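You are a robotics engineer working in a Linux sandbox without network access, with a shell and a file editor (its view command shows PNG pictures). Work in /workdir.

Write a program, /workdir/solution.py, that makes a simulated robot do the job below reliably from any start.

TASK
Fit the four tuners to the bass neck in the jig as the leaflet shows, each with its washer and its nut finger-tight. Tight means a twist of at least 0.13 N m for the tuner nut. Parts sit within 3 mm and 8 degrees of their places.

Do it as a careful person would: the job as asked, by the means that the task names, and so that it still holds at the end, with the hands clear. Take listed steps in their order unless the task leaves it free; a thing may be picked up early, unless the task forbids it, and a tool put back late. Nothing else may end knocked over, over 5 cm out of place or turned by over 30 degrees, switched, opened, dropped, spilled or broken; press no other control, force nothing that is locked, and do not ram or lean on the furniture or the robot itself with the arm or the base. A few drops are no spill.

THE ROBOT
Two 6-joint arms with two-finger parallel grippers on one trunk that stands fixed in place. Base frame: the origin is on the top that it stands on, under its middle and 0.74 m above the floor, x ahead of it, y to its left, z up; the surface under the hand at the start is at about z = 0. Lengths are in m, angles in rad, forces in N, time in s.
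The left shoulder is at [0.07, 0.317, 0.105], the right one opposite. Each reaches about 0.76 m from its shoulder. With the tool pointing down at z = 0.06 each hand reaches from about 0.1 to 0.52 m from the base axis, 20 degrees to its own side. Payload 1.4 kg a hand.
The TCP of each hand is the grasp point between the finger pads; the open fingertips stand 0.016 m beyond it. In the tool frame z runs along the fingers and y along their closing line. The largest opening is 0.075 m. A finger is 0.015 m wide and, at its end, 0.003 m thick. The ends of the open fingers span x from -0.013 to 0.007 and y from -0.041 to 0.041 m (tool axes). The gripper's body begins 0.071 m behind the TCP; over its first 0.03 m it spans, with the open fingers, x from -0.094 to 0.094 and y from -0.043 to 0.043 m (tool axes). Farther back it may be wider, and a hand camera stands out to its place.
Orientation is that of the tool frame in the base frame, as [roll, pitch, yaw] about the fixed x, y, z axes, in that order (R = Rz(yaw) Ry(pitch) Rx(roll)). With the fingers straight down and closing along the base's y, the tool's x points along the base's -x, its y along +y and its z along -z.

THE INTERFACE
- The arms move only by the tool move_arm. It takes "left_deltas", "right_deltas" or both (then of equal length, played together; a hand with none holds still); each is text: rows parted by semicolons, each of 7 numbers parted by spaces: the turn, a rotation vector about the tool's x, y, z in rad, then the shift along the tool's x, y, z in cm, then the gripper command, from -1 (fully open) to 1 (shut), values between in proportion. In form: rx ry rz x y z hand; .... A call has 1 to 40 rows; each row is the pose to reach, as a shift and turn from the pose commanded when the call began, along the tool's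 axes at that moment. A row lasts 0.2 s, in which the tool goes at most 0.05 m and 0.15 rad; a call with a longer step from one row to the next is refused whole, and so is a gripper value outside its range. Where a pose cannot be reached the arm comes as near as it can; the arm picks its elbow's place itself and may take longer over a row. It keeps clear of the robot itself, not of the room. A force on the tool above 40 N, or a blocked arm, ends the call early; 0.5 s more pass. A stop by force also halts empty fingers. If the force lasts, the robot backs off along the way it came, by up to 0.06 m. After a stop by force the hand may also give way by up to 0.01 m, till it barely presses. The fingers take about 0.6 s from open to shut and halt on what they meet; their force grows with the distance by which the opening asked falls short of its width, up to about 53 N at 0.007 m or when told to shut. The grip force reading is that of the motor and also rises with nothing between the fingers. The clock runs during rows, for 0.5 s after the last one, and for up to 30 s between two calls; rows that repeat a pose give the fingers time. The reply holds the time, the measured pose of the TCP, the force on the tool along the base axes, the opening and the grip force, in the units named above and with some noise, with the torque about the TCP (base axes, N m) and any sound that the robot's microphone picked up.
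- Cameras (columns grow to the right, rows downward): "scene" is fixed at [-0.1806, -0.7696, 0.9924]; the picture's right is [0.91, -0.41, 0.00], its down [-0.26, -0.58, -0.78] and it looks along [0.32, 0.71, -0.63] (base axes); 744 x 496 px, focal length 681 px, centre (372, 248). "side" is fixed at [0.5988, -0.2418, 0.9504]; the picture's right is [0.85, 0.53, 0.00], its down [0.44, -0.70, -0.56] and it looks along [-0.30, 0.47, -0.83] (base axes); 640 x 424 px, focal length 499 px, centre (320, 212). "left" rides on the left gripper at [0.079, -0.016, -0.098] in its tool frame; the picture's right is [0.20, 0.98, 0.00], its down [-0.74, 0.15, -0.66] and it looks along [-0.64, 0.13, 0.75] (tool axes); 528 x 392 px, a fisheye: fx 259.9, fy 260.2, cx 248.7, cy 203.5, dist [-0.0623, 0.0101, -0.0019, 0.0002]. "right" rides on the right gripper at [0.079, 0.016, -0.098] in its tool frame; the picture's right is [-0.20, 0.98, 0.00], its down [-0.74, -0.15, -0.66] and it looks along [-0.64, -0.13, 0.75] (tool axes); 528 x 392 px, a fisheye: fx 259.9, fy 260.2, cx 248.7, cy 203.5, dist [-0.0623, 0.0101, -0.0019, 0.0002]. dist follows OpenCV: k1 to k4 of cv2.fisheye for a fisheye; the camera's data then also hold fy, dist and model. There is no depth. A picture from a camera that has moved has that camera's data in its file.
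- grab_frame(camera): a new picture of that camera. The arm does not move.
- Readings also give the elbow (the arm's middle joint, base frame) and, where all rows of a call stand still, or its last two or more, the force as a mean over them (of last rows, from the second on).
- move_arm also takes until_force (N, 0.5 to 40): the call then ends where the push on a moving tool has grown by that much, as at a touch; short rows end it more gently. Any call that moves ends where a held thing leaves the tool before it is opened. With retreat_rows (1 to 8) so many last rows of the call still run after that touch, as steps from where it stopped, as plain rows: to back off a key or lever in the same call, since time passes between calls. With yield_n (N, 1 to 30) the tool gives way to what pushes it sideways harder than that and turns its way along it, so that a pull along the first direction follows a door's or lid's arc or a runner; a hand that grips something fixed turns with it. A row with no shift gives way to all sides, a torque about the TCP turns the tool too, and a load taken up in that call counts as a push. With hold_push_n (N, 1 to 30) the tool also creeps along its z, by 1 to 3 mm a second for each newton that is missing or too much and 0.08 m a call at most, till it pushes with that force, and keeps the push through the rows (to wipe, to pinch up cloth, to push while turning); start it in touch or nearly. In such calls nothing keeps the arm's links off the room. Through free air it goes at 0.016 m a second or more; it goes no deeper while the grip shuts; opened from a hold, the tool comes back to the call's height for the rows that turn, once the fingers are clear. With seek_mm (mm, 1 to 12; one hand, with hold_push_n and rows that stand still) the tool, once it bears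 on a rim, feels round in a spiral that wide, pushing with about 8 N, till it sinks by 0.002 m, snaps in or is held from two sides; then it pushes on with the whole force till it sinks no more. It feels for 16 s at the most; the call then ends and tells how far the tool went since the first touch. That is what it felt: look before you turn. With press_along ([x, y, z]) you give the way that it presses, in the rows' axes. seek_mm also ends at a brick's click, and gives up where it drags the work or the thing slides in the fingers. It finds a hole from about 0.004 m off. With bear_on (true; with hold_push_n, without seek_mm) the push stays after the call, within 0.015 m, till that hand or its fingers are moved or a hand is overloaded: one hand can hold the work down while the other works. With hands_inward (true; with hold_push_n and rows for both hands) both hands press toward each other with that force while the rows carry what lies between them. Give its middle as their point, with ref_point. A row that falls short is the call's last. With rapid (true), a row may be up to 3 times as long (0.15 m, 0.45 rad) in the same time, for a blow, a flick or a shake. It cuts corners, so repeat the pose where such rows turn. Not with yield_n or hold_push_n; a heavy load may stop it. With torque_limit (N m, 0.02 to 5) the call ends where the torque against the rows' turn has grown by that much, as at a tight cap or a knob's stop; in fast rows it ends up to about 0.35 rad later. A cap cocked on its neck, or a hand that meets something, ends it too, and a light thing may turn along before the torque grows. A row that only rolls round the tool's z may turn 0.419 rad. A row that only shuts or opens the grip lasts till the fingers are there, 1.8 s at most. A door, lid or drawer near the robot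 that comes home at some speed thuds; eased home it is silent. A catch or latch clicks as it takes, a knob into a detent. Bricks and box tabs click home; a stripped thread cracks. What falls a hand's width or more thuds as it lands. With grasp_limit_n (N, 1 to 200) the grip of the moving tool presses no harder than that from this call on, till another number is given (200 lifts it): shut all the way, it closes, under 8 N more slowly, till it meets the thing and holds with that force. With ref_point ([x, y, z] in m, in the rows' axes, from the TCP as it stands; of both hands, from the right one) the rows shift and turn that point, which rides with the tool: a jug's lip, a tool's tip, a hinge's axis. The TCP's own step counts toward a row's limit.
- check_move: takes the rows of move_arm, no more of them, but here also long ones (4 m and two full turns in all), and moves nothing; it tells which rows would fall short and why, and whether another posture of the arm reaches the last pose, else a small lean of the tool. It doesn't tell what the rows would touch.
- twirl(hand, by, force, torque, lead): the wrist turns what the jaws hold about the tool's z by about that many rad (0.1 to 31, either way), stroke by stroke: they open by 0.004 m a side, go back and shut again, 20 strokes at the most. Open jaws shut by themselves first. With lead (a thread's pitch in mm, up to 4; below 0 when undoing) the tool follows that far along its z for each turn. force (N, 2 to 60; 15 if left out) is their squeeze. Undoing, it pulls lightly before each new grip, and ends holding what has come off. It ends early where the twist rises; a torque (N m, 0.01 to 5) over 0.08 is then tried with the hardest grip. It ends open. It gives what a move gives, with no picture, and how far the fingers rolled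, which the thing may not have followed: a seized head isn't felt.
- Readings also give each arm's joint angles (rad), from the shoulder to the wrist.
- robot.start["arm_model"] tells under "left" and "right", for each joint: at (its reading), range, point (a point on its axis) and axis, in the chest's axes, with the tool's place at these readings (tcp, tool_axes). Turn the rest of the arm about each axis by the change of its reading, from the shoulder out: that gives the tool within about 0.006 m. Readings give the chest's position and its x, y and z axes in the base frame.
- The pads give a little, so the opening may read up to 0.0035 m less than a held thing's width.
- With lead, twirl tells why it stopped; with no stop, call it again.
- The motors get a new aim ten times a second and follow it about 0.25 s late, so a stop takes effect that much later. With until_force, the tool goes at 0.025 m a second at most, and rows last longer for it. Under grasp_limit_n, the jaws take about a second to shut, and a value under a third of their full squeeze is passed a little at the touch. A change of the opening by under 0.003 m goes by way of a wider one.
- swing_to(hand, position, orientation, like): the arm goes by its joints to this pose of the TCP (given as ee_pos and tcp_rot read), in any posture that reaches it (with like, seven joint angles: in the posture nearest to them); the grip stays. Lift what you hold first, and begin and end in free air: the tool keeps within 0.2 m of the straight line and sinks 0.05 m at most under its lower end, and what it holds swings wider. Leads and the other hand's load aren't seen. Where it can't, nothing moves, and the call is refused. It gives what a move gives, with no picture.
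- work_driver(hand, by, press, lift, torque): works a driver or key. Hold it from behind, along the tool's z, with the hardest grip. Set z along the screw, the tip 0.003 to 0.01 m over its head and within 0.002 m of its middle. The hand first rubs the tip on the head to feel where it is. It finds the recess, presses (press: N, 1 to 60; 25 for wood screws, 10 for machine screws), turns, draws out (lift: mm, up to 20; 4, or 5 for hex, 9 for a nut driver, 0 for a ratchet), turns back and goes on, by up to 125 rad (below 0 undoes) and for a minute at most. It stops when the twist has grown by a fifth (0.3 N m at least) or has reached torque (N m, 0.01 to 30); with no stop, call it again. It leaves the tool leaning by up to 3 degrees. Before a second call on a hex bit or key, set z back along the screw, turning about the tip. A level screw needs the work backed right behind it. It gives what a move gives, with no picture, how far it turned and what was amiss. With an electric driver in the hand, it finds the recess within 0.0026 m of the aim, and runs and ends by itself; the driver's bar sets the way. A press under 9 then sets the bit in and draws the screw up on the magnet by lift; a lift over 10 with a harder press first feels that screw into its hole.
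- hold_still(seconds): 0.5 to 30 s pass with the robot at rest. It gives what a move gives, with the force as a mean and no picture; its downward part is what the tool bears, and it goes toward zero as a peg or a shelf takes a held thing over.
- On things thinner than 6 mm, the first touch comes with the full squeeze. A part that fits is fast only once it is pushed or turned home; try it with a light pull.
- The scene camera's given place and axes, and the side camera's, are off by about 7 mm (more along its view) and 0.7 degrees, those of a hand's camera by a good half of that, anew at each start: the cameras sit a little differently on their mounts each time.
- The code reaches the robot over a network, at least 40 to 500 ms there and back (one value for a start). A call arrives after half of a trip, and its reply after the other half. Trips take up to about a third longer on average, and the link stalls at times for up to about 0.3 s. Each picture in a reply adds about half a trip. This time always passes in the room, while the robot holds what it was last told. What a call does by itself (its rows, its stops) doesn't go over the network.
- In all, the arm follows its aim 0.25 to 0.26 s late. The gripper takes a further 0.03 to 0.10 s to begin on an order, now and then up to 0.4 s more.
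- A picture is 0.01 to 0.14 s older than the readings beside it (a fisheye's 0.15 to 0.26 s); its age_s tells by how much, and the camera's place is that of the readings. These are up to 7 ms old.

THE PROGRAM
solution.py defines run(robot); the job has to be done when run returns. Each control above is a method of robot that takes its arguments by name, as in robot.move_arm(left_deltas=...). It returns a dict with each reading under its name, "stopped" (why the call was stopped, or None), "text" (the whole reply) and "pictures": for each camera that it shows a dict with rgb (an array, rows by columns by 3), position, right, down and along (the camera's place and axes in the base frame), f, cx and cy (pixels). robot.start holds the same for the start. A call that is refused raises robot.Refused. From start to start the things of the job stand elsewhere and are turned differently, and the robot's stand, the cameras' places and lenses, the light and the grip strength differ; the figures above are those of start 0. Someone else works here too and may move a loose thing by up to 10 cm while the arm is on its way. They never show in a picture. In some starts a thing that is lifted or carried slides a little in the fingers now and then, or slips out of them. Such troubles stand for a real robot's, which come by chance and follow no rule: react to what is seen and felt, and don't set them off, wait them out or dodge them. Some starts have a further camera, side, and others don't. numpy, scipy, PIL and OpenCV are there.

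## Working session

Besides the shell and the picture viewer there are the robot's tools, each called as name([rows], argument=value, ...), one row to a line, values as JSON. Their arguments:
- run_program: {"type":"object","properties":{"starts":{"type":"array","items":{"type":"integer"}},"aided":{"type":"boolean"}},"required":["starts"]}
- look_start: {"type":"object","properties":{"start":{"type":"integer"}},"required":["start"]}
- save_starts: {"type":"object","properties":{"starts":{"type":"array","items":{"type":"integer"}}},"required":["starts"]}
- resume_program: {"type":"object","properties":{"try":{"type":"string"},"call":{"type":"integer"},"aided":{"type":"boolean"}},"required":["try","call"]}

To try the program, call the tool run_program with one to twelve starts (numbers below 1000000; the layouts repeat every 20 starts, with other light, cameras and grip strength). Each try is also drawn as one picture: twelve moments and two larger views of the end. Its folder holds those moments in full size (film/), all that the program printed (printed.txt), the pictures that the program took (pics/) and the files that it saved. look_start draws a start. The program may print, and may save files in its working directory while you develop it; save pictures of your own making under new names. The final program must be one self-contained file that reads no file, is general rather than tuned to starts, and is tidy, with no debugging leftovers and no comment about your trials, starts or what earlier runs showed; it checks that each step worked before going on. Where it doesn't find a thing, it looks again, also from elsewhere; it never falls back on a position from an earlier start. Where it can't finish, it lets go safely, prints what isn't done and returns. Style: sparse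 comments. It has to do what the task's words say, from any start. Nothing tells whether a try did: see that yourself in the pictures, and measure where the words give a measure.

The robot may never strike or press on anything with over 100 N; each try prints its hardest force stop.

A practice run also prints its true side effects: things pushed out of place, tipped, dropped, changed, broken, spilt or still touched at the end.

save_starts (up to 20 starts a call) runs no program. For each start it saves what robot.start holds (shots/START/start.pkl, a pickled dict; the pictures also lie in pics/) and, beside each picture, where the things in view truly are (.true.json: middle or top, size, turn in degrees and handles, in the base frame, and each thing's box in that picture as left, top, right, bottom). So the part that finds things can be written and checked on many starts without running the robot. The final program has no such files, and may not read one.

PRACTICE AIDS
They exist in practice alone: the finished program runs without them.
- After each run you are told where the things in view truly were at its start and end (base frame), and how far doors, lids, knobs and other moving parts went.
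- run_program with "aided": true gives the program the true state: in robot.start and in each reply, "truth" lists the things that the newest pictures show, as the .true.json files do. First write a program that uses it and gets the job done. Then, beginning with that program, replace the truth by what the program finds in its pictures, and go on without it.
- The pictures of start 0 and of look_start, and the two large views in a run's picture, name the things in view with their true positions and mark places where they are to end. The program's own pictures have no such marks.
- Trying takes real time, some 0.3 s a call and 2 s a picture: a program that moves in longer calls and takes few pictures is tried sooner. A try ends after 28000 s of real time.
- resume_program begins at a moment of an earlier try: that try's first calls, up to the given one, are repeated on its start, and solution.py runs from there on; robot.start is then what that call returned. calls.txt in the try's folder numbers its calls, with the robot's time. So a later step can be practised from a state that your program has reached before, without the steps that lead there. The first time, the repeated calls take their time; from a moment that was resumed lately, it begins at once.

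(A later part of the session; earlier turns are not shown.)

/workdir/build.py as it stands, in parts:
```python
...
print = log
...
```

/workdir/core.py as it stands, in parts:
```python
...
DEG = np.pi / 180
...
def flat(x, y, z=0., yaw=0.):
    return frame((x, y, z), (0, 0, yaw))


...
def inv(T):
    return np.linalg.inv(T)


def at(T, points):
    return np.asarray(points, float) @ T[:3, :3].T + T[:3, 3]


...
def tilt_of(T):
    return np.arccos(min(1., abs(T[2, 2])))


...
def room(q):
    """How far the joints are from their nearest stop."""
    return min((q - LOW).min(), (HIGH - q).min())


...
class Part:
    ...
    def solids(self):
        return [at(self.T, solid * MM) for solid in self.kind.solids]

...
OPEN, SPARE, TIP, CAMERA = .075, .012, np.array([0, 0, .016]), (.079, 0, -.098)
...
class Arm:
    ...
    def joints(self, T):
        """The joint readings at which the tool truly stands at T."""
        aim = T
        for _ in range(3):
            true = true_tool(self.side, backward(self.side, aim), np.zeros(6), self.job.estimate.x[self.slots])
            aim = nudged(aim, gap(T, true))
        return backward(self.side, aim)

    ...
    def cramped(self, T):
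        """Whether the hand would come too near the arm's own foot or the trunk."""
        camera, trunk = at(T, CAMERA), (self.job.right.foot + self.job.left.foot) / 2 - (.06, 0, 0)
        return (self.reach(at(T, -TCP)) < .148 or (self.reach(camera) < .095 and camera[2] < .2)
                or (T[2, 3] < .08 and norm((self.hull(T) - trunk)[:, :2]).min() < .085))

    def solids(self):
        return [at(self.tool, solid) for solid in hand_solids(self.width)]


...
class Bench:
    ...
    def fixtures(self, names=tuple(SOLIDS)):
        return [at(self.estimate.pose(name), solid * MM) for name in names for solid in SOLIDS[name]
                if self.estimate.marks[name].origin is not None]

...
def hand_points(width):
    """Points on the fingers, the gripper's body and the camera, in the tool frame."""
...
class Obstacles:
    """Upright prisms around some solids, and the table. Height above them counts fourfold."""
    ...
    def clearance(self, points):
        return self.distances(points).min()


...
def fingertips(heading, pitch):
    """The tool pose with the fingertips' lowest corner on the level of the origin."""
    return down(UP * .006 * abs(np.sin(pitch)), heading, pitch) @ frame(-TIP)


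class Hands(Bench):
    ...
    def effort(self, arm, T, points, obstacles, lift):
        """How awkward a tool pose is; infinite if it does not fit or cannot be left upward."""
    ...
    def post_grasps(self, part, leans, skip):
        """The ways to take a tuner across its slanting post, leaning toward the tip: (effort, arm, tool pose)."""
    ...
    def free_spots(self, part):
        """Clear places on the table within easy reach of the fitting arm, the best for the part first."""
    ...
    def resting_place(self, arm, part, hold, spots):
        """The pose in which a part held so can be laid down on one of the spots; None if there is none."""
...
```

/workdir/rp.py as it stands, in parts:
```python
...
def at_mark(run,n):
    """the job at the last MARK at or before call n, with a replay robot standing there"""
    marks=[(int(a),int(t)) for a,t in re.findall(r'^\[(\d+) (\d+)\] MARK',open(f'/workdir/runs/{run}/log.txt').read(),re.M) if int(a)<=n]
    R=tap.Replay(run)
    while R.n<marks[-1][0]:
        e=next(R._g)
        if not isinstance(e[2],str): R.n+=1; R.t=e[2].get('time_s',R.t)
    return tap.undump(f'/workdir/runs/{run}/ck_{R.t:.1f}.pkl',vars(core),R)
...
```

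```bash
cd /workdir; export OMP_NUM_THREADS=1 OPENBLAS_NUM_THREADS=1; grep -v " look " runs/026_start3/log.txt | sed -n '/^\[12[3-9]/,$p' | cut -c1-170 | grep -E "carry|home|hold|settle|MARK|shift|fetch|put|rake" | head -70; cat > tmp/f4.py <<'E'
import sys; sys.path.insert(0,'/workdir')
from rp import *
import core,time
for run,n in (('026_start1',306),('026_start5',177),('026_start7',212)):
    b=at_mark(run,n); b.fickle=0
    part=[p for p in b.parts if p.kind is FallenTuner][0]
    print(run,part.T[:3,3]*1000,'post',part.T[:3,2]*100,'key',part.T[:3,0]*100)
    obstacles = Obstacles(b.fixtures() + b.solids(part) + part.solids()[:2]); own_=Obstacles(part.solids()[:2]); oth=Obstacles(b.fixtures() + b.solids(part))
    points, p = hand_points(part.kind.width + SPARE), at(part.T, (0, 0, part.kind.grip))
    place = flat(*p[:2], max(p[2] - .008, part.solids()[0][:, 2].min() + .0015), np.arctan2(*part.T[1::-1, 2]))
    for arm in b.arms:
        for lean in (40,35,20,0,-20):
            o=[]
            for T in (place @ fingertips(0, -lean*DEG), place @ fingertips(np.pi, lean*DEG)):
                o.append(f'room {room(arm.joints(T)):.2f} cr {int(arm.cramped(T))} own {own_.clearance(at(T,points))*1000:.1f} oth {oth.clearance(at(T,points))*1000:.1f} e {b.effort(arm,T,points,obstacles,.05):.1f}')
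            print('  ',arm.name,lean,' | '.join(o))
    t=time.time(); spots=b.free_spots(part); print('spots',len(spots))
    for e,arm,T in b.post_grasps(part,(40,35),part)+b.post_grasps(part,range(-30,21,10),part)[:4]:
        r=b.resting_place(arm,part,inv(T)@part.T,spots); print('   ',round(e,2),arm.name,round(tilt_of(T)/DEG),None if r is None else r[:3,3]*1000,round(time.time()-t))
E
python tmp/f4.py
```

```text
[123 272] MARK seek
[123 272] fetch tuner right 0.08 [174.9   8.6  -0. ] 0
[130 286]  hold 0.92 [-0.6 -0.1 -0.2  0.2  0.9 -0.4] 12.4
[130 286]  carry [63, 62, 62, 62, 62, 72, 72, 72, 72, 72, 72, 73]
[132 290]  hold 0.86 [ 0.1  0.4 -0.1  1.   0.8  0.8] 12.4
[133 294]  settle [ 0.  -0.3  0.1] [ 0.8  2.   1.7 -0.2  1.8 -0. ]
[137 303]  home 2 1 [ 1.1 -0.5 -0.7 -0.1 -0.4  0.1] [1.4 0.4 0.9]
[140 306] MARK seat_tuner
[140 306] fetch tuner right 0.76 [212.3 149.8  -0. ] 0
[144 319]  settle [-0.   0.7 -0.8] [ 0.2  0.7  4.7 -4.   0.2 -0.2]
[147 321]  hold 0.7 [ 1.  -0.2  0.1  0.1 -0.3  3.6] 12.8
[147 321]  carry [65, 67, 69, 60, 61, 63, 64, 65, 66, 66, 67, 67, 77, 99, 120, 119, 118, 124, 123, 121, 100, 77, 75]
[149 326]  hold 0.64 [0.7 1.  4.6 0.4 0.4 1.4] 12.8
[150 330]  settle [ 0.2 -0.  -1.6] [-0.2  0.9  4.1 -3.8  0.1  0.9]
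[154 339]  home 1 -1 [ 0.4 -1.3 -0.4  0.1 -0.   0.1] [1.3 0.2 0.2]
[157 342] MARK seat_tuner
[157 342] shift Tuner left 0.3 [362.3 279.5   0. ] 0
[164 359]  hold 0.77 [-0.3  0.5 -0.   1.6  1.7 -0.6] 12.6
[164 359]  carry [94, 94, 95, 95, 95, 75, 65, 65, 65, 65, 65, 65, 65, 65, 65, 65, 65, 65, 64, 64]
[166 364]  hold 0.82 [ 0.1  0.1  0.2  0.7 -0.3 -0.6] 12.6
[167 366]  put [-0.7 -0.6  1.8] [ 0.7 -0.5  1.6]
[168 370]  settle [-0.5 -0.5  0.3] [ 0.7  0.6  2.3 -1.1  0.3  0.3]
[170 372] fetch tuner right 0.06 [170.1  69.7   0. ] 0
[177 387]  hold 0.96 [ 0.6 -0.4 -0.1 -0.6 -0.5 -0.5] 12.5
[177 387]  carry [52, 55, 57, 59, 60, 61, 62, 72, 72, 71, 69, 77, 85, 82]
[179 390]  hold 0.87 [ 0.4 -0.1 -0.2 -1.2 -0.3  1.2] 12.5
[180 394]  settle [ 1.  -0.6  0.3] [-1.   1.6  1.1 -0.   0.1 -0.9]
[181 398]  settle [0.8 0.3 0.2] [-1.1  0.9  1.2 -1.   0.1 -1.4]
[185 406]  home 3 1 [-0.3 -1.5  0.9 -0.2 -0.  -0.1] [1.7 1.8 3. ]
[188 410] MARK seat_tuner
[188 410] shift Tuner left 1.04 [353.1 413.6   0. ] 5
[195 428]  hold 0.74 [ 1.1  0.2 -0.   0.2  0.1 -0.2] 12.9
[195 428]  carry [54, 54, 54, 54, 54, 75, 95, 95, 95, 95, 75, 65, 65, 65, 65, 65, 65, 64, 64, 64, 64, 64, 64, 64, 64]
[197 433]  hold 0.91 [-0.8  0.3  0.  -0.3 -0.7  1.9] 12.9
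[198 435]  put [-0.2 -1.1  2.4] [ 0.1 -0.1  0.4]
[199 439]  settle [-0.1 -1.2  0.5] [ 0.9  1.   1.2 -1.1  0.6 -0.4]
[201 442] fetch tuner right 0.57 [159.8  68.6   0. ] 0
[208 458]  hold 0.96 [ 0.6 -0.4  0.1  0.2  0.7  0.3] 12.5
[208 458]  carry [51, 53, 54, 56, 57, 59, 60, 60, 61, 72, 72, 72, 82, 102, 122, 122, 121, 120, 119, 118, 117, 116, 114, 92, 81]
[210 467]  hold 0.89 [-0.2 -0.2 -0.1 -0.2  0.7 -0.2] 12.5
[211 471]  settle [ 0.3 -0.6  0.3] [-0.7  1.4  1.6  0.1 -0.3 -0.6]
[215 479]  home 0 -1 [ 0.1  0.2 -0.1  0.4  0.  -0.4] [-0.2  0.1 -0.1]
[218 483] MARK seat_tuner
[218 483] shift Nut right 0.25 [283.7  23.1  -0. ] 0
[222 496]  settle [ 0.5 -1.5 -0. ] [-0.5  0.7  3.4 -0.4  1.1  0.8]
[225 499]  hold 0.62 [-0.7 -0.6  2.4 -0.   0.7  0.1] 17.7
[225 499]  carry [42, 42, 42, 42, 42, 42, 42, 42, 42, 32, 32, 42, 42]
[227 506]  put [0.8 0.5 0.3] [0.4 0.3 0.9]
[230 509] MARK tidy
[230 509] shift Nut right 0.34 [292.8 133.6  -0. ] 5
[236 522]  hold 0.82 [-0.4 -0.2 -0.2  0.8 -2.4 -0.4] 18.0
[236 522]  carry [48, 49, 50, 41, 41, 42, 42, 42, 42, 41, 41, 40, 49, 48]
[238 528]  put [0.6 0.9 2.6] [ 0.4 -0.1  0.6]
[239 532]  settle [-0.4  0.1  0. ] [ 0.6  1.   2.8 -1.3  0.8 -0.2]
[242 535] MARK tidy
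[247 544] MARK check_tuners
026_start1 [180.5  24.2  14. ] post [-12.9  97.7 -16.8] key [-2.2 16.7 98.6]
   right 40 room -0.24 cr 0 own 2.3 oth -7.2 e inf | room -0.83 cr 0 own 1.7 oth -0.8 e inf
   right 35 room -0.12 cr 0 own 2.0 oth -7.2 e inf | room -0.80 cr 0 own -3.3 oth -1.0 e inf
   right 20 room 0.21 cr 0 own 1.2 oth -1.4 e inf | room -0.69 cr 0 own -6.9 oth -1.0 e inf
   right 0 room 0.61 cr 0 own 0.8 oth -0.9 e inf | room -0.55 cr 0 own -6.6 oth -0.5 e inf
   right -20 room 0.96 cr 0 own -6.7 oth 2.1 e inf | room -0.44 cr 0 own -6.9 oth 0.1 e inf
   left 40 room -0.99 cr 0 own 2.3 oth -7.2 e inf | room 0.46 cr 0 own 1.7 oth -0.8 e inf
   left 35 room -0.99 cr 0 own 2.0 oth -7.2 e inf | room 0.55 cr 0 own -3.3 oth -1.0 e inf
   left 20 room -0.98 cr 0 own 1.2 oth -1.4 e inf | room 0.83 cr 0 own -6.9 oth -1.0 e inf
   left 0 room -0.99 cr 0 own 0.8 oth -0.9 e inf | room 0.64 cr 0 own -6.6 oth -0.5 e inf
   left -20 room -1.00 cr 0 own -6.7 oth 2.1 e inf | room 0.22 cr 0 own -6.9 oth 0.1 e inf
spots 326
026_start5 [206.9  68.5  14.2] post [ 93.8  30.2 -16.8] key [ 30.7 -95.2   0. ]
   right 40 room -0.49 cr 0 own 7.0 oth -17.9 e inf | room -0.51 cr 0 own 5.9 oth -10.9 e inf
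   right 35 room -0.44 cr 0 own 6.6 oth -17.9 e inf | room -0.46 cr 0 own 5.4 oth -11.0 e inf
   right 20 room 0.01 cr 0 own 5.8 oth -11.5 e inf | room -0.31 cr 0 own -2.3 oth -11.1 e inf
   right 0 room 0.45 cr 0 own 5.5 oth -10.9 e inf | room -0.15 cr 0 own -4.2 oth -10.5 e inf
   right -20 room 0.78 cr 0 own -4.0 oth -7.7 e inf | room -0.03 cr 0 own -4.6 oth -10.0 e inf
   left 40 room 0.29 cr 0 own 7.0 oth -17.9 e inf | room -0.24 cr 0 own 5.9 oth -10.9 e inf
   left 35 room 0.35 cr 0 own 6.6 oth -17.9 e inf | room -0.17 cr 0 own 5.4 oth -11.0 e inf
   left 20 room 0.52 cr 0 own 5.8 oth -11.5 e inf | room 0.04 cr 0 own -2.3 oth -11.1 e inf
   left 0 room 0.69 cr 0 own 5.5 oth -10.9 e inf | room 0.29 cr 0 own -4.2 oth -10.5 e inf
   left -20 room 0.78 cr 0 own -4.0 oth -7.7 e inf | room 0.51 cr 0 own -4.6 oth -10.0 e inf
spots 328
026_start7 [352.3 174.1  14.2] post [-84.1  51.4 -16.8] key [52.1 85.3  0. ]
   right 40 room -0.21 cr 0 own 7.0 oth -21.3 e inf | room -0.21 cr 0 own 5.9 oth -19.0 e inf
   right 35 room -0.21 cr 0 own 6.6 oth -20.8 e inf | room -0.21 cr 0 own 5.4 oth -7.5 e inf
   right 20 room -0.21 cr 0 own 5.8 oth -12.7 e inf | room -0.21 cr 0 own -2.3 oth 6.5 e inf
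   right 0 room -0.21 cr 0 own 5.5 oth 7.2 e inf | room -0.21 cr 0 own -4.2 oth 7.2 e inf
   right -20 room -0.21 cr 0 own -4.0 oth 6.5 e inf | room -0.21 cr 0 own -4.6 oth 9.9 e inf
   left 40 room -1.05 cr 1 own 7.0 oth -21.3 e inf | room 0.43 cr 0 own 5.9 oth -19.0 e inf
   left 35 room -1.05 cr 0 own 6.6 oth -20.8 e inf | room 0.52 cr 0 own 5.4 oth -7.5 e inf
   left 20 room -1.05 cr 0 own 5.8 oth -12.7 e inf | room 0.79 cr 0 own -2.3 oth 6.5 e inf
   left 0 room -1.06 cr 0 own 5.5 oth 7.2 e inf | room 0.59 cr 0 own -4.2 oth 7.2 e inf
   left -20 room -1.07 cr 0 own -4.0 oth 6.5 e inf | room 0.18 cr 0 own -4.6 oth 9.9 e inf
spots 315
```

```bash
cd /workdir; ls; wc -l src/*.py; cat src/f_hands.py
```

```text
Q.pkl
__pycache__
ba.py
ba0.pkl
ba1.pkl
ba2.py
build.py
cam.py
core.py
dev.py
dims.pkl
edges.py
err.py
err2.py
err3.py
fake.py
fing.py
kin.py
mkviews.py
models.py
pics
rp.py
runs
sheet.py
shots
solution.py
src
start0
t1.py
t2.py
t3.py
tap.py
tmp
v
views.pkl
viz.py
   164 src/a_geo.py
   280 src/b_view.py
   210 src/b_wparts.py
   103 src/c_estimate.py
   183 src/d_arm.py
   235 src/e_bench.py
   376 src/f_hands.py
   525 src/g_job.py
  2076 total
# ---------------------------------------------------------------- picking up and putting down

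WALLS = .4  # this far to the side, strange ground is taken for a wall


def hand_points(width):
    """Points on the fingers, the gripper's body and the camera, in the tool frame."""
    rows = [(x, y, -71) for x in (-94, -60, 30, 60, 94) for y in (-43, -14, 14, 43)] + [(110, 0, -90)]
    for z in np.r_[16, 13:-50:-5]:
        far, thick = np.interp(z, (-54, 13, 16), (-68, -7, -4)), np.interp(z, (-54, -10, 16), (25, 7, 3))
        rows += [(x, s * (width / 2 / MM + t), z) for x in np.linspace(far, 6.5, int((6.5 - far) / 7) + 2)
                 for s in (-1, 1) for t in (0, thick)]
    return np.array(rows) * MM


class Obstacles:
    """Upright prisms around some solids, and the table. Height above them counts fourfold."""

    def __init__(self, solids):
        self.planes = np.zeros((len(solids) + 1, 16, 4)) - [0, 0, 0, 1]
        self.planes[:, -1] = 0, 0, 4, 0
        for planes, solid in zip(self.planes, solids):
            hull = cv2.approxPolyDP(footprint(solid), 3e-4, True)[:15, 0]
            out = (np.roll(hull, -1, 0) - hull)[:, ::-1] * [1, -1]
            out /= norm(out)[:, None]
            planes[:len(hull), :2], planes[:len(hull), 3] = out, -(solid[:, :2] @ out.T).max(0)
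            planes[-1, 3] = -4 * solid[:, 2].max()

    def distances(self, points):
        return (self.planes[..., :3] @ points.T + self.planes[..., 3:]).max(1).min(0)

    def clearance(self, points):
        return self.distances(points).min()


def openness(points, solids):
    """How far places lie from the nearest solid, seen from above."""
    return Obstacles([solid + UP for solid in solids]).distances(points * [1, 1, 0] + UP / 2)


def fingertips(heading, pitch):
    """The tool pose with the fingertips' lowest corner on the level of the origin."""
    return down(UP * .006 * abs(np.sin(pitch)), heading, pitch) @ frame(-TIP)


class Hands(Bench):
    @property
    def fitter(self):
        """The arm that is best placed for the jig's head."""
        return min(self.arms, key=lambda arm: abs(arm.reach(self.estimate.pose('jig')[:3, 3]) - .27))

    def obstacles(self, skip=None):
        return Obstacles(self.fixtures() + self.solids(skip))

    def travel(self, arm, T):
        """Takes a hand over whatever is in the way; a load is carried no higher than it has to be."""
        arm.anchor()
        start, obstacles = arm.tool, self.obstacles(arm.part)
        points = hand_points(arm.opening if arm.part is None else arm.width)
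        if arm.part:
            points = np.vstack([points] + [at(inv(start), solid) for solid in arm.part.solids()])
        heights = np.array([start[2, 3], T[2, 3]])
        lowest = min(*heights, .13) if arm.part else max(min(heights[0], .13), heights[1], .095 * (apart(start, T) > .02))
        count = 3 + int(apart(start, T) / .02 + norm(gap(start, T)[3:]) / .3)
        ways, needs = [], np.zeros(count, int)
        for level in np.arange(lowest, max(*heights, .2) + .01, .01):
            ends = [arm.leaned(raised(P, max(level - P[2, 3], -bool(arm.part)))) for P in (start, T)]
            joints = np.linspace(*map(arm.joints, ends), count)
            ways.append([true_tool(arm.side, q, np.zeros(6), self.estimate.x[arm.slots]) for q in joints])
            blocked = np.array([room(q) < .03 or obstacles.clearance(at(tool, points) - [0, 0, .008]) < .012
                                for q, tool in zip(joints, ways[-1])])
            if arm.part:
                blocked[[0, -1]] |= level < np.minimum(heights, .13) - .005
            needs[blocked] = len(ways)
            if not blocked.any():
                break
        if arm.part:
            steps = np.maximum(abs(np.arange(count) - np.arange(count)[:, None]) - 1, 0)
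            way = [ways[min(need, len(ways) - 1)][i] for i, need in enumerate((needs - 2 * steps).max(1))]
            log(' carry', [round(P[2, 3] / MM) for P in way])
        else:
            way = ends
        arm.follow(way[:1], way[1:], [T])

    def effort(self, arm, T, points, obstacles, lift):
        """How awkward a tool pose is; infinite if it does not fit or cannot be left upward."""
        q = arm.joints(T)
        slack = min(room(q), room(arm.joints(raised(T, lift))))
        clear = obstacles.clearance(at(T, points)) if slack > .04 and not arm.cramped(T) else 0
        if clear < .0015:
            return np.inf
        hull = arm.hull(T)
        strange = self.strangeness(hull)
        if (strange[abs(hull[:, 1]) > WALLS] > .01).any():
            return np.inf
        return (3 * tilt_of(T) + .2 * q[5] ** 2 + 4 * max(.2 - slack, 0) + 300 * max(.0045 - clear, 0)
                + 60 * max(strange.max() + .01, 0) + self.whim())

    def grasps(self, arm, part, pitches, askew=False):
        """The ways to take hold of a part, easiest first: (effort, tool pose)."""
        kind, obstacles = part.kind, self.obstacles(part)
        levels = [(0, kind.grip)] + [(.2, .0005)] * (kind.grip < 0)
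        turns = [(0, 0)] + [(.5, a * DEG) for a in (15, 30, 45) if askew and kind is Nut]
        points = np.r_[hand_points(kind.width), hand_points(kind.width + SPARE)]
        found = []
        for (low, z), (off, turn), heading, pitch in product(levels, turns, kind.turns, pitches):
            T = part.T @ flat(0, 0, z) @ fingertips(heading + turn, pitch * DEG)
            effort = self.effort(arm, T, points, obstacles, kind.height - kind.grip + .02)
            if effort < np.inf:
                found.append((low + off + effort, T))
        return sorted(found, key=lambda pair: pair[0])

    def post_grasps(self, part, leans, skip):
        """The ways to take a tuner across its slanting post, leaning toward the tip: (effort, arm, tool pose)."""
        obstacles = Obstacles(self.fixtures() + self.solids(skip) + part.solids()[:2])
        points, p = hand_points(part.kind.width + SPARE), at(part.T, (0, 0, part.kind.grip))
        place = flat(*p[:2], max(p[2] - .008, part.solids()[0][:, 2].min() + .0015), np.arctan2(*part.T[1::-1, 2]))
        found = [(self.effort(arm, T, points, obstacles, .05) + .3 * (arm is not self.fitter), arm, T)
                 for arm, lean in product(self.arms, np.array(leans) * DEG)
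                 for T in (place @ fingertips(0, -lean), place @ fingertips(np.pi, lean))]
        return sorted((option for option in found if option[0] < np.inf), key=lambda option: option[0])

    def stance(self, arm, part, hold, places, lift):
        """The easiest of the places for a part held so: (effort, the part's pose)."""
        obstacles, points = self.obstacles(part), hand_points(part.kind.width + SPARE)
        return min(((self.effort(arm, T @ inv(hold), points, obstacles, lift), T) for T in places),
                   key=lambda pair: pair[0], default=(np.inf, None))

    def confirm(self, view, part):
        """Fits a lying part to a close view; whether it is there."""
        view, reaches = view.without(self.solids(part)), (8, 6, 4, 3, 2, 2)
        T, agreement = agrees([view], part, part.kind.spread, reaches)
        log(' confirm', part.kind.name, round(agreement, 2), mm(gap(T, part.T)))
        if agreement < .5:
            T, agreement = agrees([view.shaded()], part, part.kind.spread, reaches, False)
            log(' shaded', round(agreement, 2), mm(gap(T, part.T)))
            if agreement < .7:
                spot = at(part.T, -part.kind.guesses[0][0][:3, 3] + [0, 0, .007])
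                found = None if part.kind.stuck else recognise([view], spot, part.kind, part.T[2, 3])
                if found is None or apart(found.T, part.T) > .012:
                    return False
                T = found.T
        part.T = T
        return True

    def pick(self, arm, part, T):
        kind, hold, part.tries = part.kind, inv(T) @ part.T, part.tries + 1
        if part.tries > 3:
            self.parts.remove(part)
            raise Trouble(f'a {kind.name} cannot be got at')
        self.park(self.other(arm))
        arm.opening = kind.width + SPARE
        self.travel(arm, raised(T, np.vstack(part.solids())[:, 2].max() + .016 - at(T, TIP)[2]))
        if not (self.confirm(self.look(arm), part) or self.confirm(self.look(arm), part)):
            self.lose(part)
            raise Trouble(f'a {kind.name} is no longer where it was')
        held = (0, 0, kind.grip if issubclass(kind, Tuner) else kind.height / 2)
        turn = wrap(gap(part.T, T @ hold)[5], 60 * DEG) if kind in (Nut, FallenTuner) else 0
        T = nudged(T, np.r_[at(part.T, held) - at(T @ hold, held), 0, 0, turn])
        if self.obstacles(part).clearance(at(T, hand_points(arm.opening))) < 0 or room(arm.joints(T)) < .02:
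            raise Trouble(f'a {kind.name} lies otherwise than it seemed to')
        arm.follow(arm.straight(raised(T, .008)), arm.straight(T, raised(T, .008)), pace=.4)
        log(' down', arm.miss(T) / MM, arm.force)
        if norm(arm.miss(T)) > kind.leeway:
            arm.settle(T, kind.leeway)
        if norm(arm.miss(T)) > kind.leeway + .0025:
            raise Trouble(f'the fingers do not get down round a {kind.name}')
        if kind is Washer and at(T, TIP)[2] > part.T[2, 3]:
            arm.line(T, .2, -3 * UP)
        hold = inv(arm.tool) @ part.T
        hold[1, 3] -= at(hold, held)[1]
        arm.grip(0)
        log(' grip', kind.name, round(arm.width / MM, 1), arm.miss(T) / MM, arm.force)
        if not kind.width - .0045 < arm.width < kind.width + .004:
            self.lose(part)
            raise Trouble(f'the fingers missed a {kind.name}')
        part.source, part.tries = part.T, 0
        arm.carry(part, hold)
        arm.line(raised(T, .018))
        self.check_hold(arm)

    def check_hold(self, arm):
        """Measures how the part sits in the fingers; whether it was made out."""
        view, part = self.look(arm), arm.part
        if not arm.holds:
            raise Trouble(f'a {part.kind.name} has slipped out')
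        fits = [agrees([view], Part(part.kind, arm.tool @ flat(0, 0, slide) @ arm.hold),
                       (.0015, .0015, .002 if slide else .0007, .04, .04, .06), (6, 4, 3, 2, 2), False)
                for slide in part.kind.slides]
        T, agreement = fits[0] if fits[0][1] > .6 else best(fits)
        log(' hold', round(agreement, 2), mm(gap(inv(arm.tool) @ T, arm.hold)), round(arm.width / MM, 1))
        if agreement > .45 and part.kind is not FallenTuner:
            part.T, arm.hold = T, inv(arm.tool) @ T
        return agreement > .45

    def let_go(self, arm):
        part = arm.part
        arm.carry(None)
        arm.grip(part.kind.width + SPARE)
        return part

    def withdraw(self, arm, z):
        """Draws the fingertips straight up to a level."""
        if at(arm.tool, TIP)[2] < z:
            arm.line(arm.leaned(raised(arm.tool, z - at(arm.tool, TIP)[2])), .6)

    def pocket(self, post):
        u, v = HOLES[post]
        return self.estimate.pose('jig') @ flat(u * MM, v * MM, POCKET_FLOOR, 0 if u > 0 else np.pi)

    def reserved(self):
        """The room that the neck and its tuners take up in the jig."""
        return ([at(self.estimate.pose('jig'), solid * MM) for solid in SOLIDS['neck']]
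                + [solid for post in range(4) for solid in Part(Tuner, self.pocket(post)).solids()])

    def loose(self, kind):
        return sorted((part for part in self.parts if issubclass(part.kind, kind) and part.post is None),
                      key=lambda part: apart(part.T, self.estimate.pose('jig')) + .2 * part.tries + .3 * self.whim())

    def free_spots(self, part):
        """Clear places on the table within easy reach of the fitting arm, the best for the part first."""
        grid = np.mgrid[.11:.48:.01, -.34:.56:.01, 0:1].reshape(3, -1).T
        reach, strange = self.fitter.reach(grid), self.strangeness(grid)
        clear = np.minimum(openness(grid, self.fixtures() + self.solids(part)), openness(grid, self.reserved()) - .012)
        for glint in self.glints:
            clear = np.minimum(clear, norm((grid - glint)[:, :2]) - .025)
        way = norm((grid - part.T[:3, 3])[:, :2])
        cost = way + part.moves * abs(reach - .3) - 4 * np.minimum(clear, .045) + 4 * np.maximum(strange, -.07)
        good = (way > .04) & (reach > .19) & (reach < .42) & (strange < -.045) & (clear > .026)
        return grid[good][np.argsort(cost[good])]

    def posture(self, part, hold):
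        """How a part held so is set down: a tuner upright enough to fall on its base, or else as it lay."""
        axis, over = np.cross(UP, hold[2, :3]), tilt_of(hold) - 45 * DEG
        if not part.kind.stuck or (over < 0 and hold[2, 2] < 0):
            return flat(0, 0, max(.0005 - at(inv(hold), TIP)[2], 0))
        if over < 26 * DEG and hold[2, 2] < 0:
            return resting(axis / norm(axis) * over)
        return resting(gap(part.source, np.eye(4))[3:])

    def resting_place(self, arm, part, hold, spots):
        """The pose in which a part held so can be laid down on one of the spots; None if there is none."""
        obstacles, points, posture = self.obstacles(part), np.vstack(part.kind.solids) * MM, self.posture(part, hold)
        for p in spots[arm.reach(spots) < .48][:60]:
            places = [flat(*p, yaw) @ posture for yaw in np.arange(0, 360, 20) * DEG]
            places = [T for T in places if obstacles.clearance(at(T, points) + [0, 0, .004]) > .01
                      and self.strangeness(at(T, points)).max() < -.025
                      and (T[2, 2] > .5 or self.post_grasps(Part(part.kind, T), [40], part))]
            effort, place = self.stance(arm, part, hold, places, .03)
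            if effort < 3 * tilt_of(hold) + .8 + self.fickle:
                return place

    def put_aside(self, arm):
        """Lays the part in a hand down on a free place, or else back where it came from."""
        part = arm.part
        place = self.resting_place(arm, part, arm.hold, self.free_spots(part))
        place = part.source if place is None else place
        log(' to', place[:3, 3] / MM)
        self.travel(arm, raised(place, .025) @ inv(arm.hold))
        if issubclass(part.kind, Tuner):
            self.check_hold(arm)
        target = place @ inv(arm.hold)
        arm.line(target, .25)
        log(' put', arm.miss(target) / MM, arm.force)
        if abs(arm.miss(target)[2]) > .0015:
            arm.settle(target, .002, tries=1)
        if arm.miss(target)[2] > .008 and place is not part.source:
            self.glints.append(place[:3, 3])
            arm.line(raised(arm.tool, .02))
            raise Trouble(f'something lies where a {part.kind.name} is to be put down')
        self.let_go(arm)
        part.T = place if place is part.source or part.kind.stuck else flat(*part.middle[:2], 0, yaw_of(part.T))
        self.withdraw(arm, place[2, 3] + max(part.kind.height, .02) + .016)
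        if part.kind.stuck:
            self.lose(part)

    def shift(self, part):
        """Lays a part on a clear place within easy reach of the fitting arm; whether there was a way."""
        if part.kind is FallenTuner:
            options = self.post_grasps(part, (40, 35), part) + self.post_grasps(part, range(-30, 21, 10), part)[:4]
        elif part.kind is LeaningTuner:
            options = self.post_grasps(part, range(-20, 41, 10), part)
        else:
            options = sorted(((effort + .3 * (arm is not self.fitter), arm, T) for arm in self.arms
                              for effort, T in self.grasps(arm, part, range(-45, 46, 5), askew=True)[:3]),
                             key=lambda option: option[0])
        spots = self.free_spots(part)
        for effort, arm, T in options:
            if self.resting_place(arm, part, inv(T) @ part.T, spots) is not None:
                log('shift', part.kind.__name__, arm.name, round(effort, 2), part.T[:3, 3] / MM, round(tilt_of(T) / DEG))
                self.pick(arm, part, T)
                self.put_aside(arm)
                part.moves += 1
                return True
        return False

    def rake(self, part):
        """Draws a nut or washer with the shut fingertips toward open ground, where it comes to lie flat."""
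        obstacles, points, floor = self.obstacles(part), hand_points(.001), max(part.solids()[0][:, 2].min(), 0)
        walls = [solid for solid in self.fixtures() + self.solids(part) if solid[:, 2].max() > floor + .004]
        shifts = at(flat(0, 0, 0, yaw_of(part.T)), part.kind.rakes)
        worth = np.minimum(openness(part.middle + shifts, walls), .025) - .15 * norm(shifts)
        shift = shifts[np.argmax([value + .005 * self.whim() for value in worth])]
        way, options = flat(*part.middle[:2], floor + part.kind.rake_height, np.arctan2(shift[1], shift[0])), []
        by_hole = part.kind is Nut
        for heading in np.array(range(0, 360, 45) if by_hole else (-90, 90)) * DEG:
            reach = np.arange(0, norm(shift) + .003, .003) if by_hole else np.arange(-.018, norm(shift) - .008, .003)
            stroke = [way @ flat(s, 0) @ fingertips(heading, 0) @ flat(-.001 * by_hole, 0) for s in reach]
            for i, T in enumerate(stroke):
                while obstacles.clearance(at(stroke[i], points)) < .002:
                    stroke[i] = raised(stroke[i], .001)
            options += [(sum(self.effort(arm, T, points, obstacles, .04) + 50 * T[2, 3] for T in stroke), arm, stroke)
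                        for arm in self.arms]
        effort, arm, stroke = min(options, key=lambda option: option[0])
        log('rake', part.kind.__name__, arm.name, round(effort, 2), part.middle / MM, shift / MM, [round(at(T, TIP)[2] / MM) for T in stroke])
        self.lose(part)
        if effort == np.inf:
            raise Trouble(f'there is no way to get at a {part.kind.name}')
        self.park(self.other(arm))
        arm.opening = .001
        self.travel(arm, raised(stroke[0], .025))
        if vanished([self.look(arm)], part):
            raise Trouble(f'a {part.kind.name} is no longer where it was')
        arm.line(stroke[0], .3)
        arm.settle(stroke[0], .0015, tries=1)
        arm.follow(stroke, pace=.06)
        if by_hole:
            arm.settle(stroke[-1], tries=1)
        log(' raked', arm.miss(stroke[-1]) / MM, arm.force)
        self.withdraw(arm, floor + .035)

    def fetch(self, kind, places, lift):
        """Picks a part up in a hand that can set it at one of the places. Returns the hand."""
        for part in self.loose(kind):
            for _ in range(0 if part.stuck else 3):
                choice = (np.inf,)
                for arm in self.arms:
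                    far = 2.5 * (arm is not self.fitter and arm.reach(places[0][:3, 3]) > .38)
                    for effort, T in self.grasps(arm, part, kind.pitches)[:40]:
                        if far + effort >= choice[0]:
                            break
                        total = far + effort + self.stance(arm, part, inv(T) @ part.T, places, lift)[0]
                        choice = min(choice, (total, arm, T), key=lambda option: option[0])
                if choice[0] > 2.5 + self.fickle and self.shift(part):
                    continue
                if choice[0] == np.inf:
                    part.stuck = kind is not Tuner
                    break
                total, arm, T = choice
                log('fetch', part.kind.name, arm.name, round(total, 2), part.T[:3, 3] / MM, round(tilt_of(T) / DEG))
                self.pick(arm, part, T)
                return arm
        for part in self.loose(kind):
            if kind is Tuner or not part.stuck:
                self.lose(part)
        raise Trouble(f'no {kind.name} can be picked up')

    def look_round(self, p, level):
        """Pictures of a place from three sides, from no lower than `level` and clear of walls."""
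        arm = min(self.arms, key=lambda arm: abs(arm.reach(p) - .3))
        self.park(self.other(arm))
        arm.opening = .004
        obstacles, points, views = self.obstacles(), hand_points(.004), []
        inward = at(self.estimate.pose('jig'), (.07, .2, 0)) - p
        for turn in np.array([-50, 0, 50]) * DEG:
            for back, z in product(np.arange(0, .15, .02), np.arange(level, .17, .01)):
                place = p + back * inward / max(norm(inward), .14)
                way = arm.outward(place)
                place = arm.foot + at(flat(0, 0, 0, way), (np.clip(arm.reach(place), .17, .5), 0, 0))
                T = arm.leaned(flat(*place[:2], z, way + turn) @ down((.01, 0, 0)))
                if (obstacles.clearance(at(T, points) - [0, 0, .008]) > .012 and not arm.cramped(T)
                        and self.strangeness(arm.hull(T)).max() < .005):
                    break
            self.travel(arm, T)
            views.append(self.look(arm))
        return views
```

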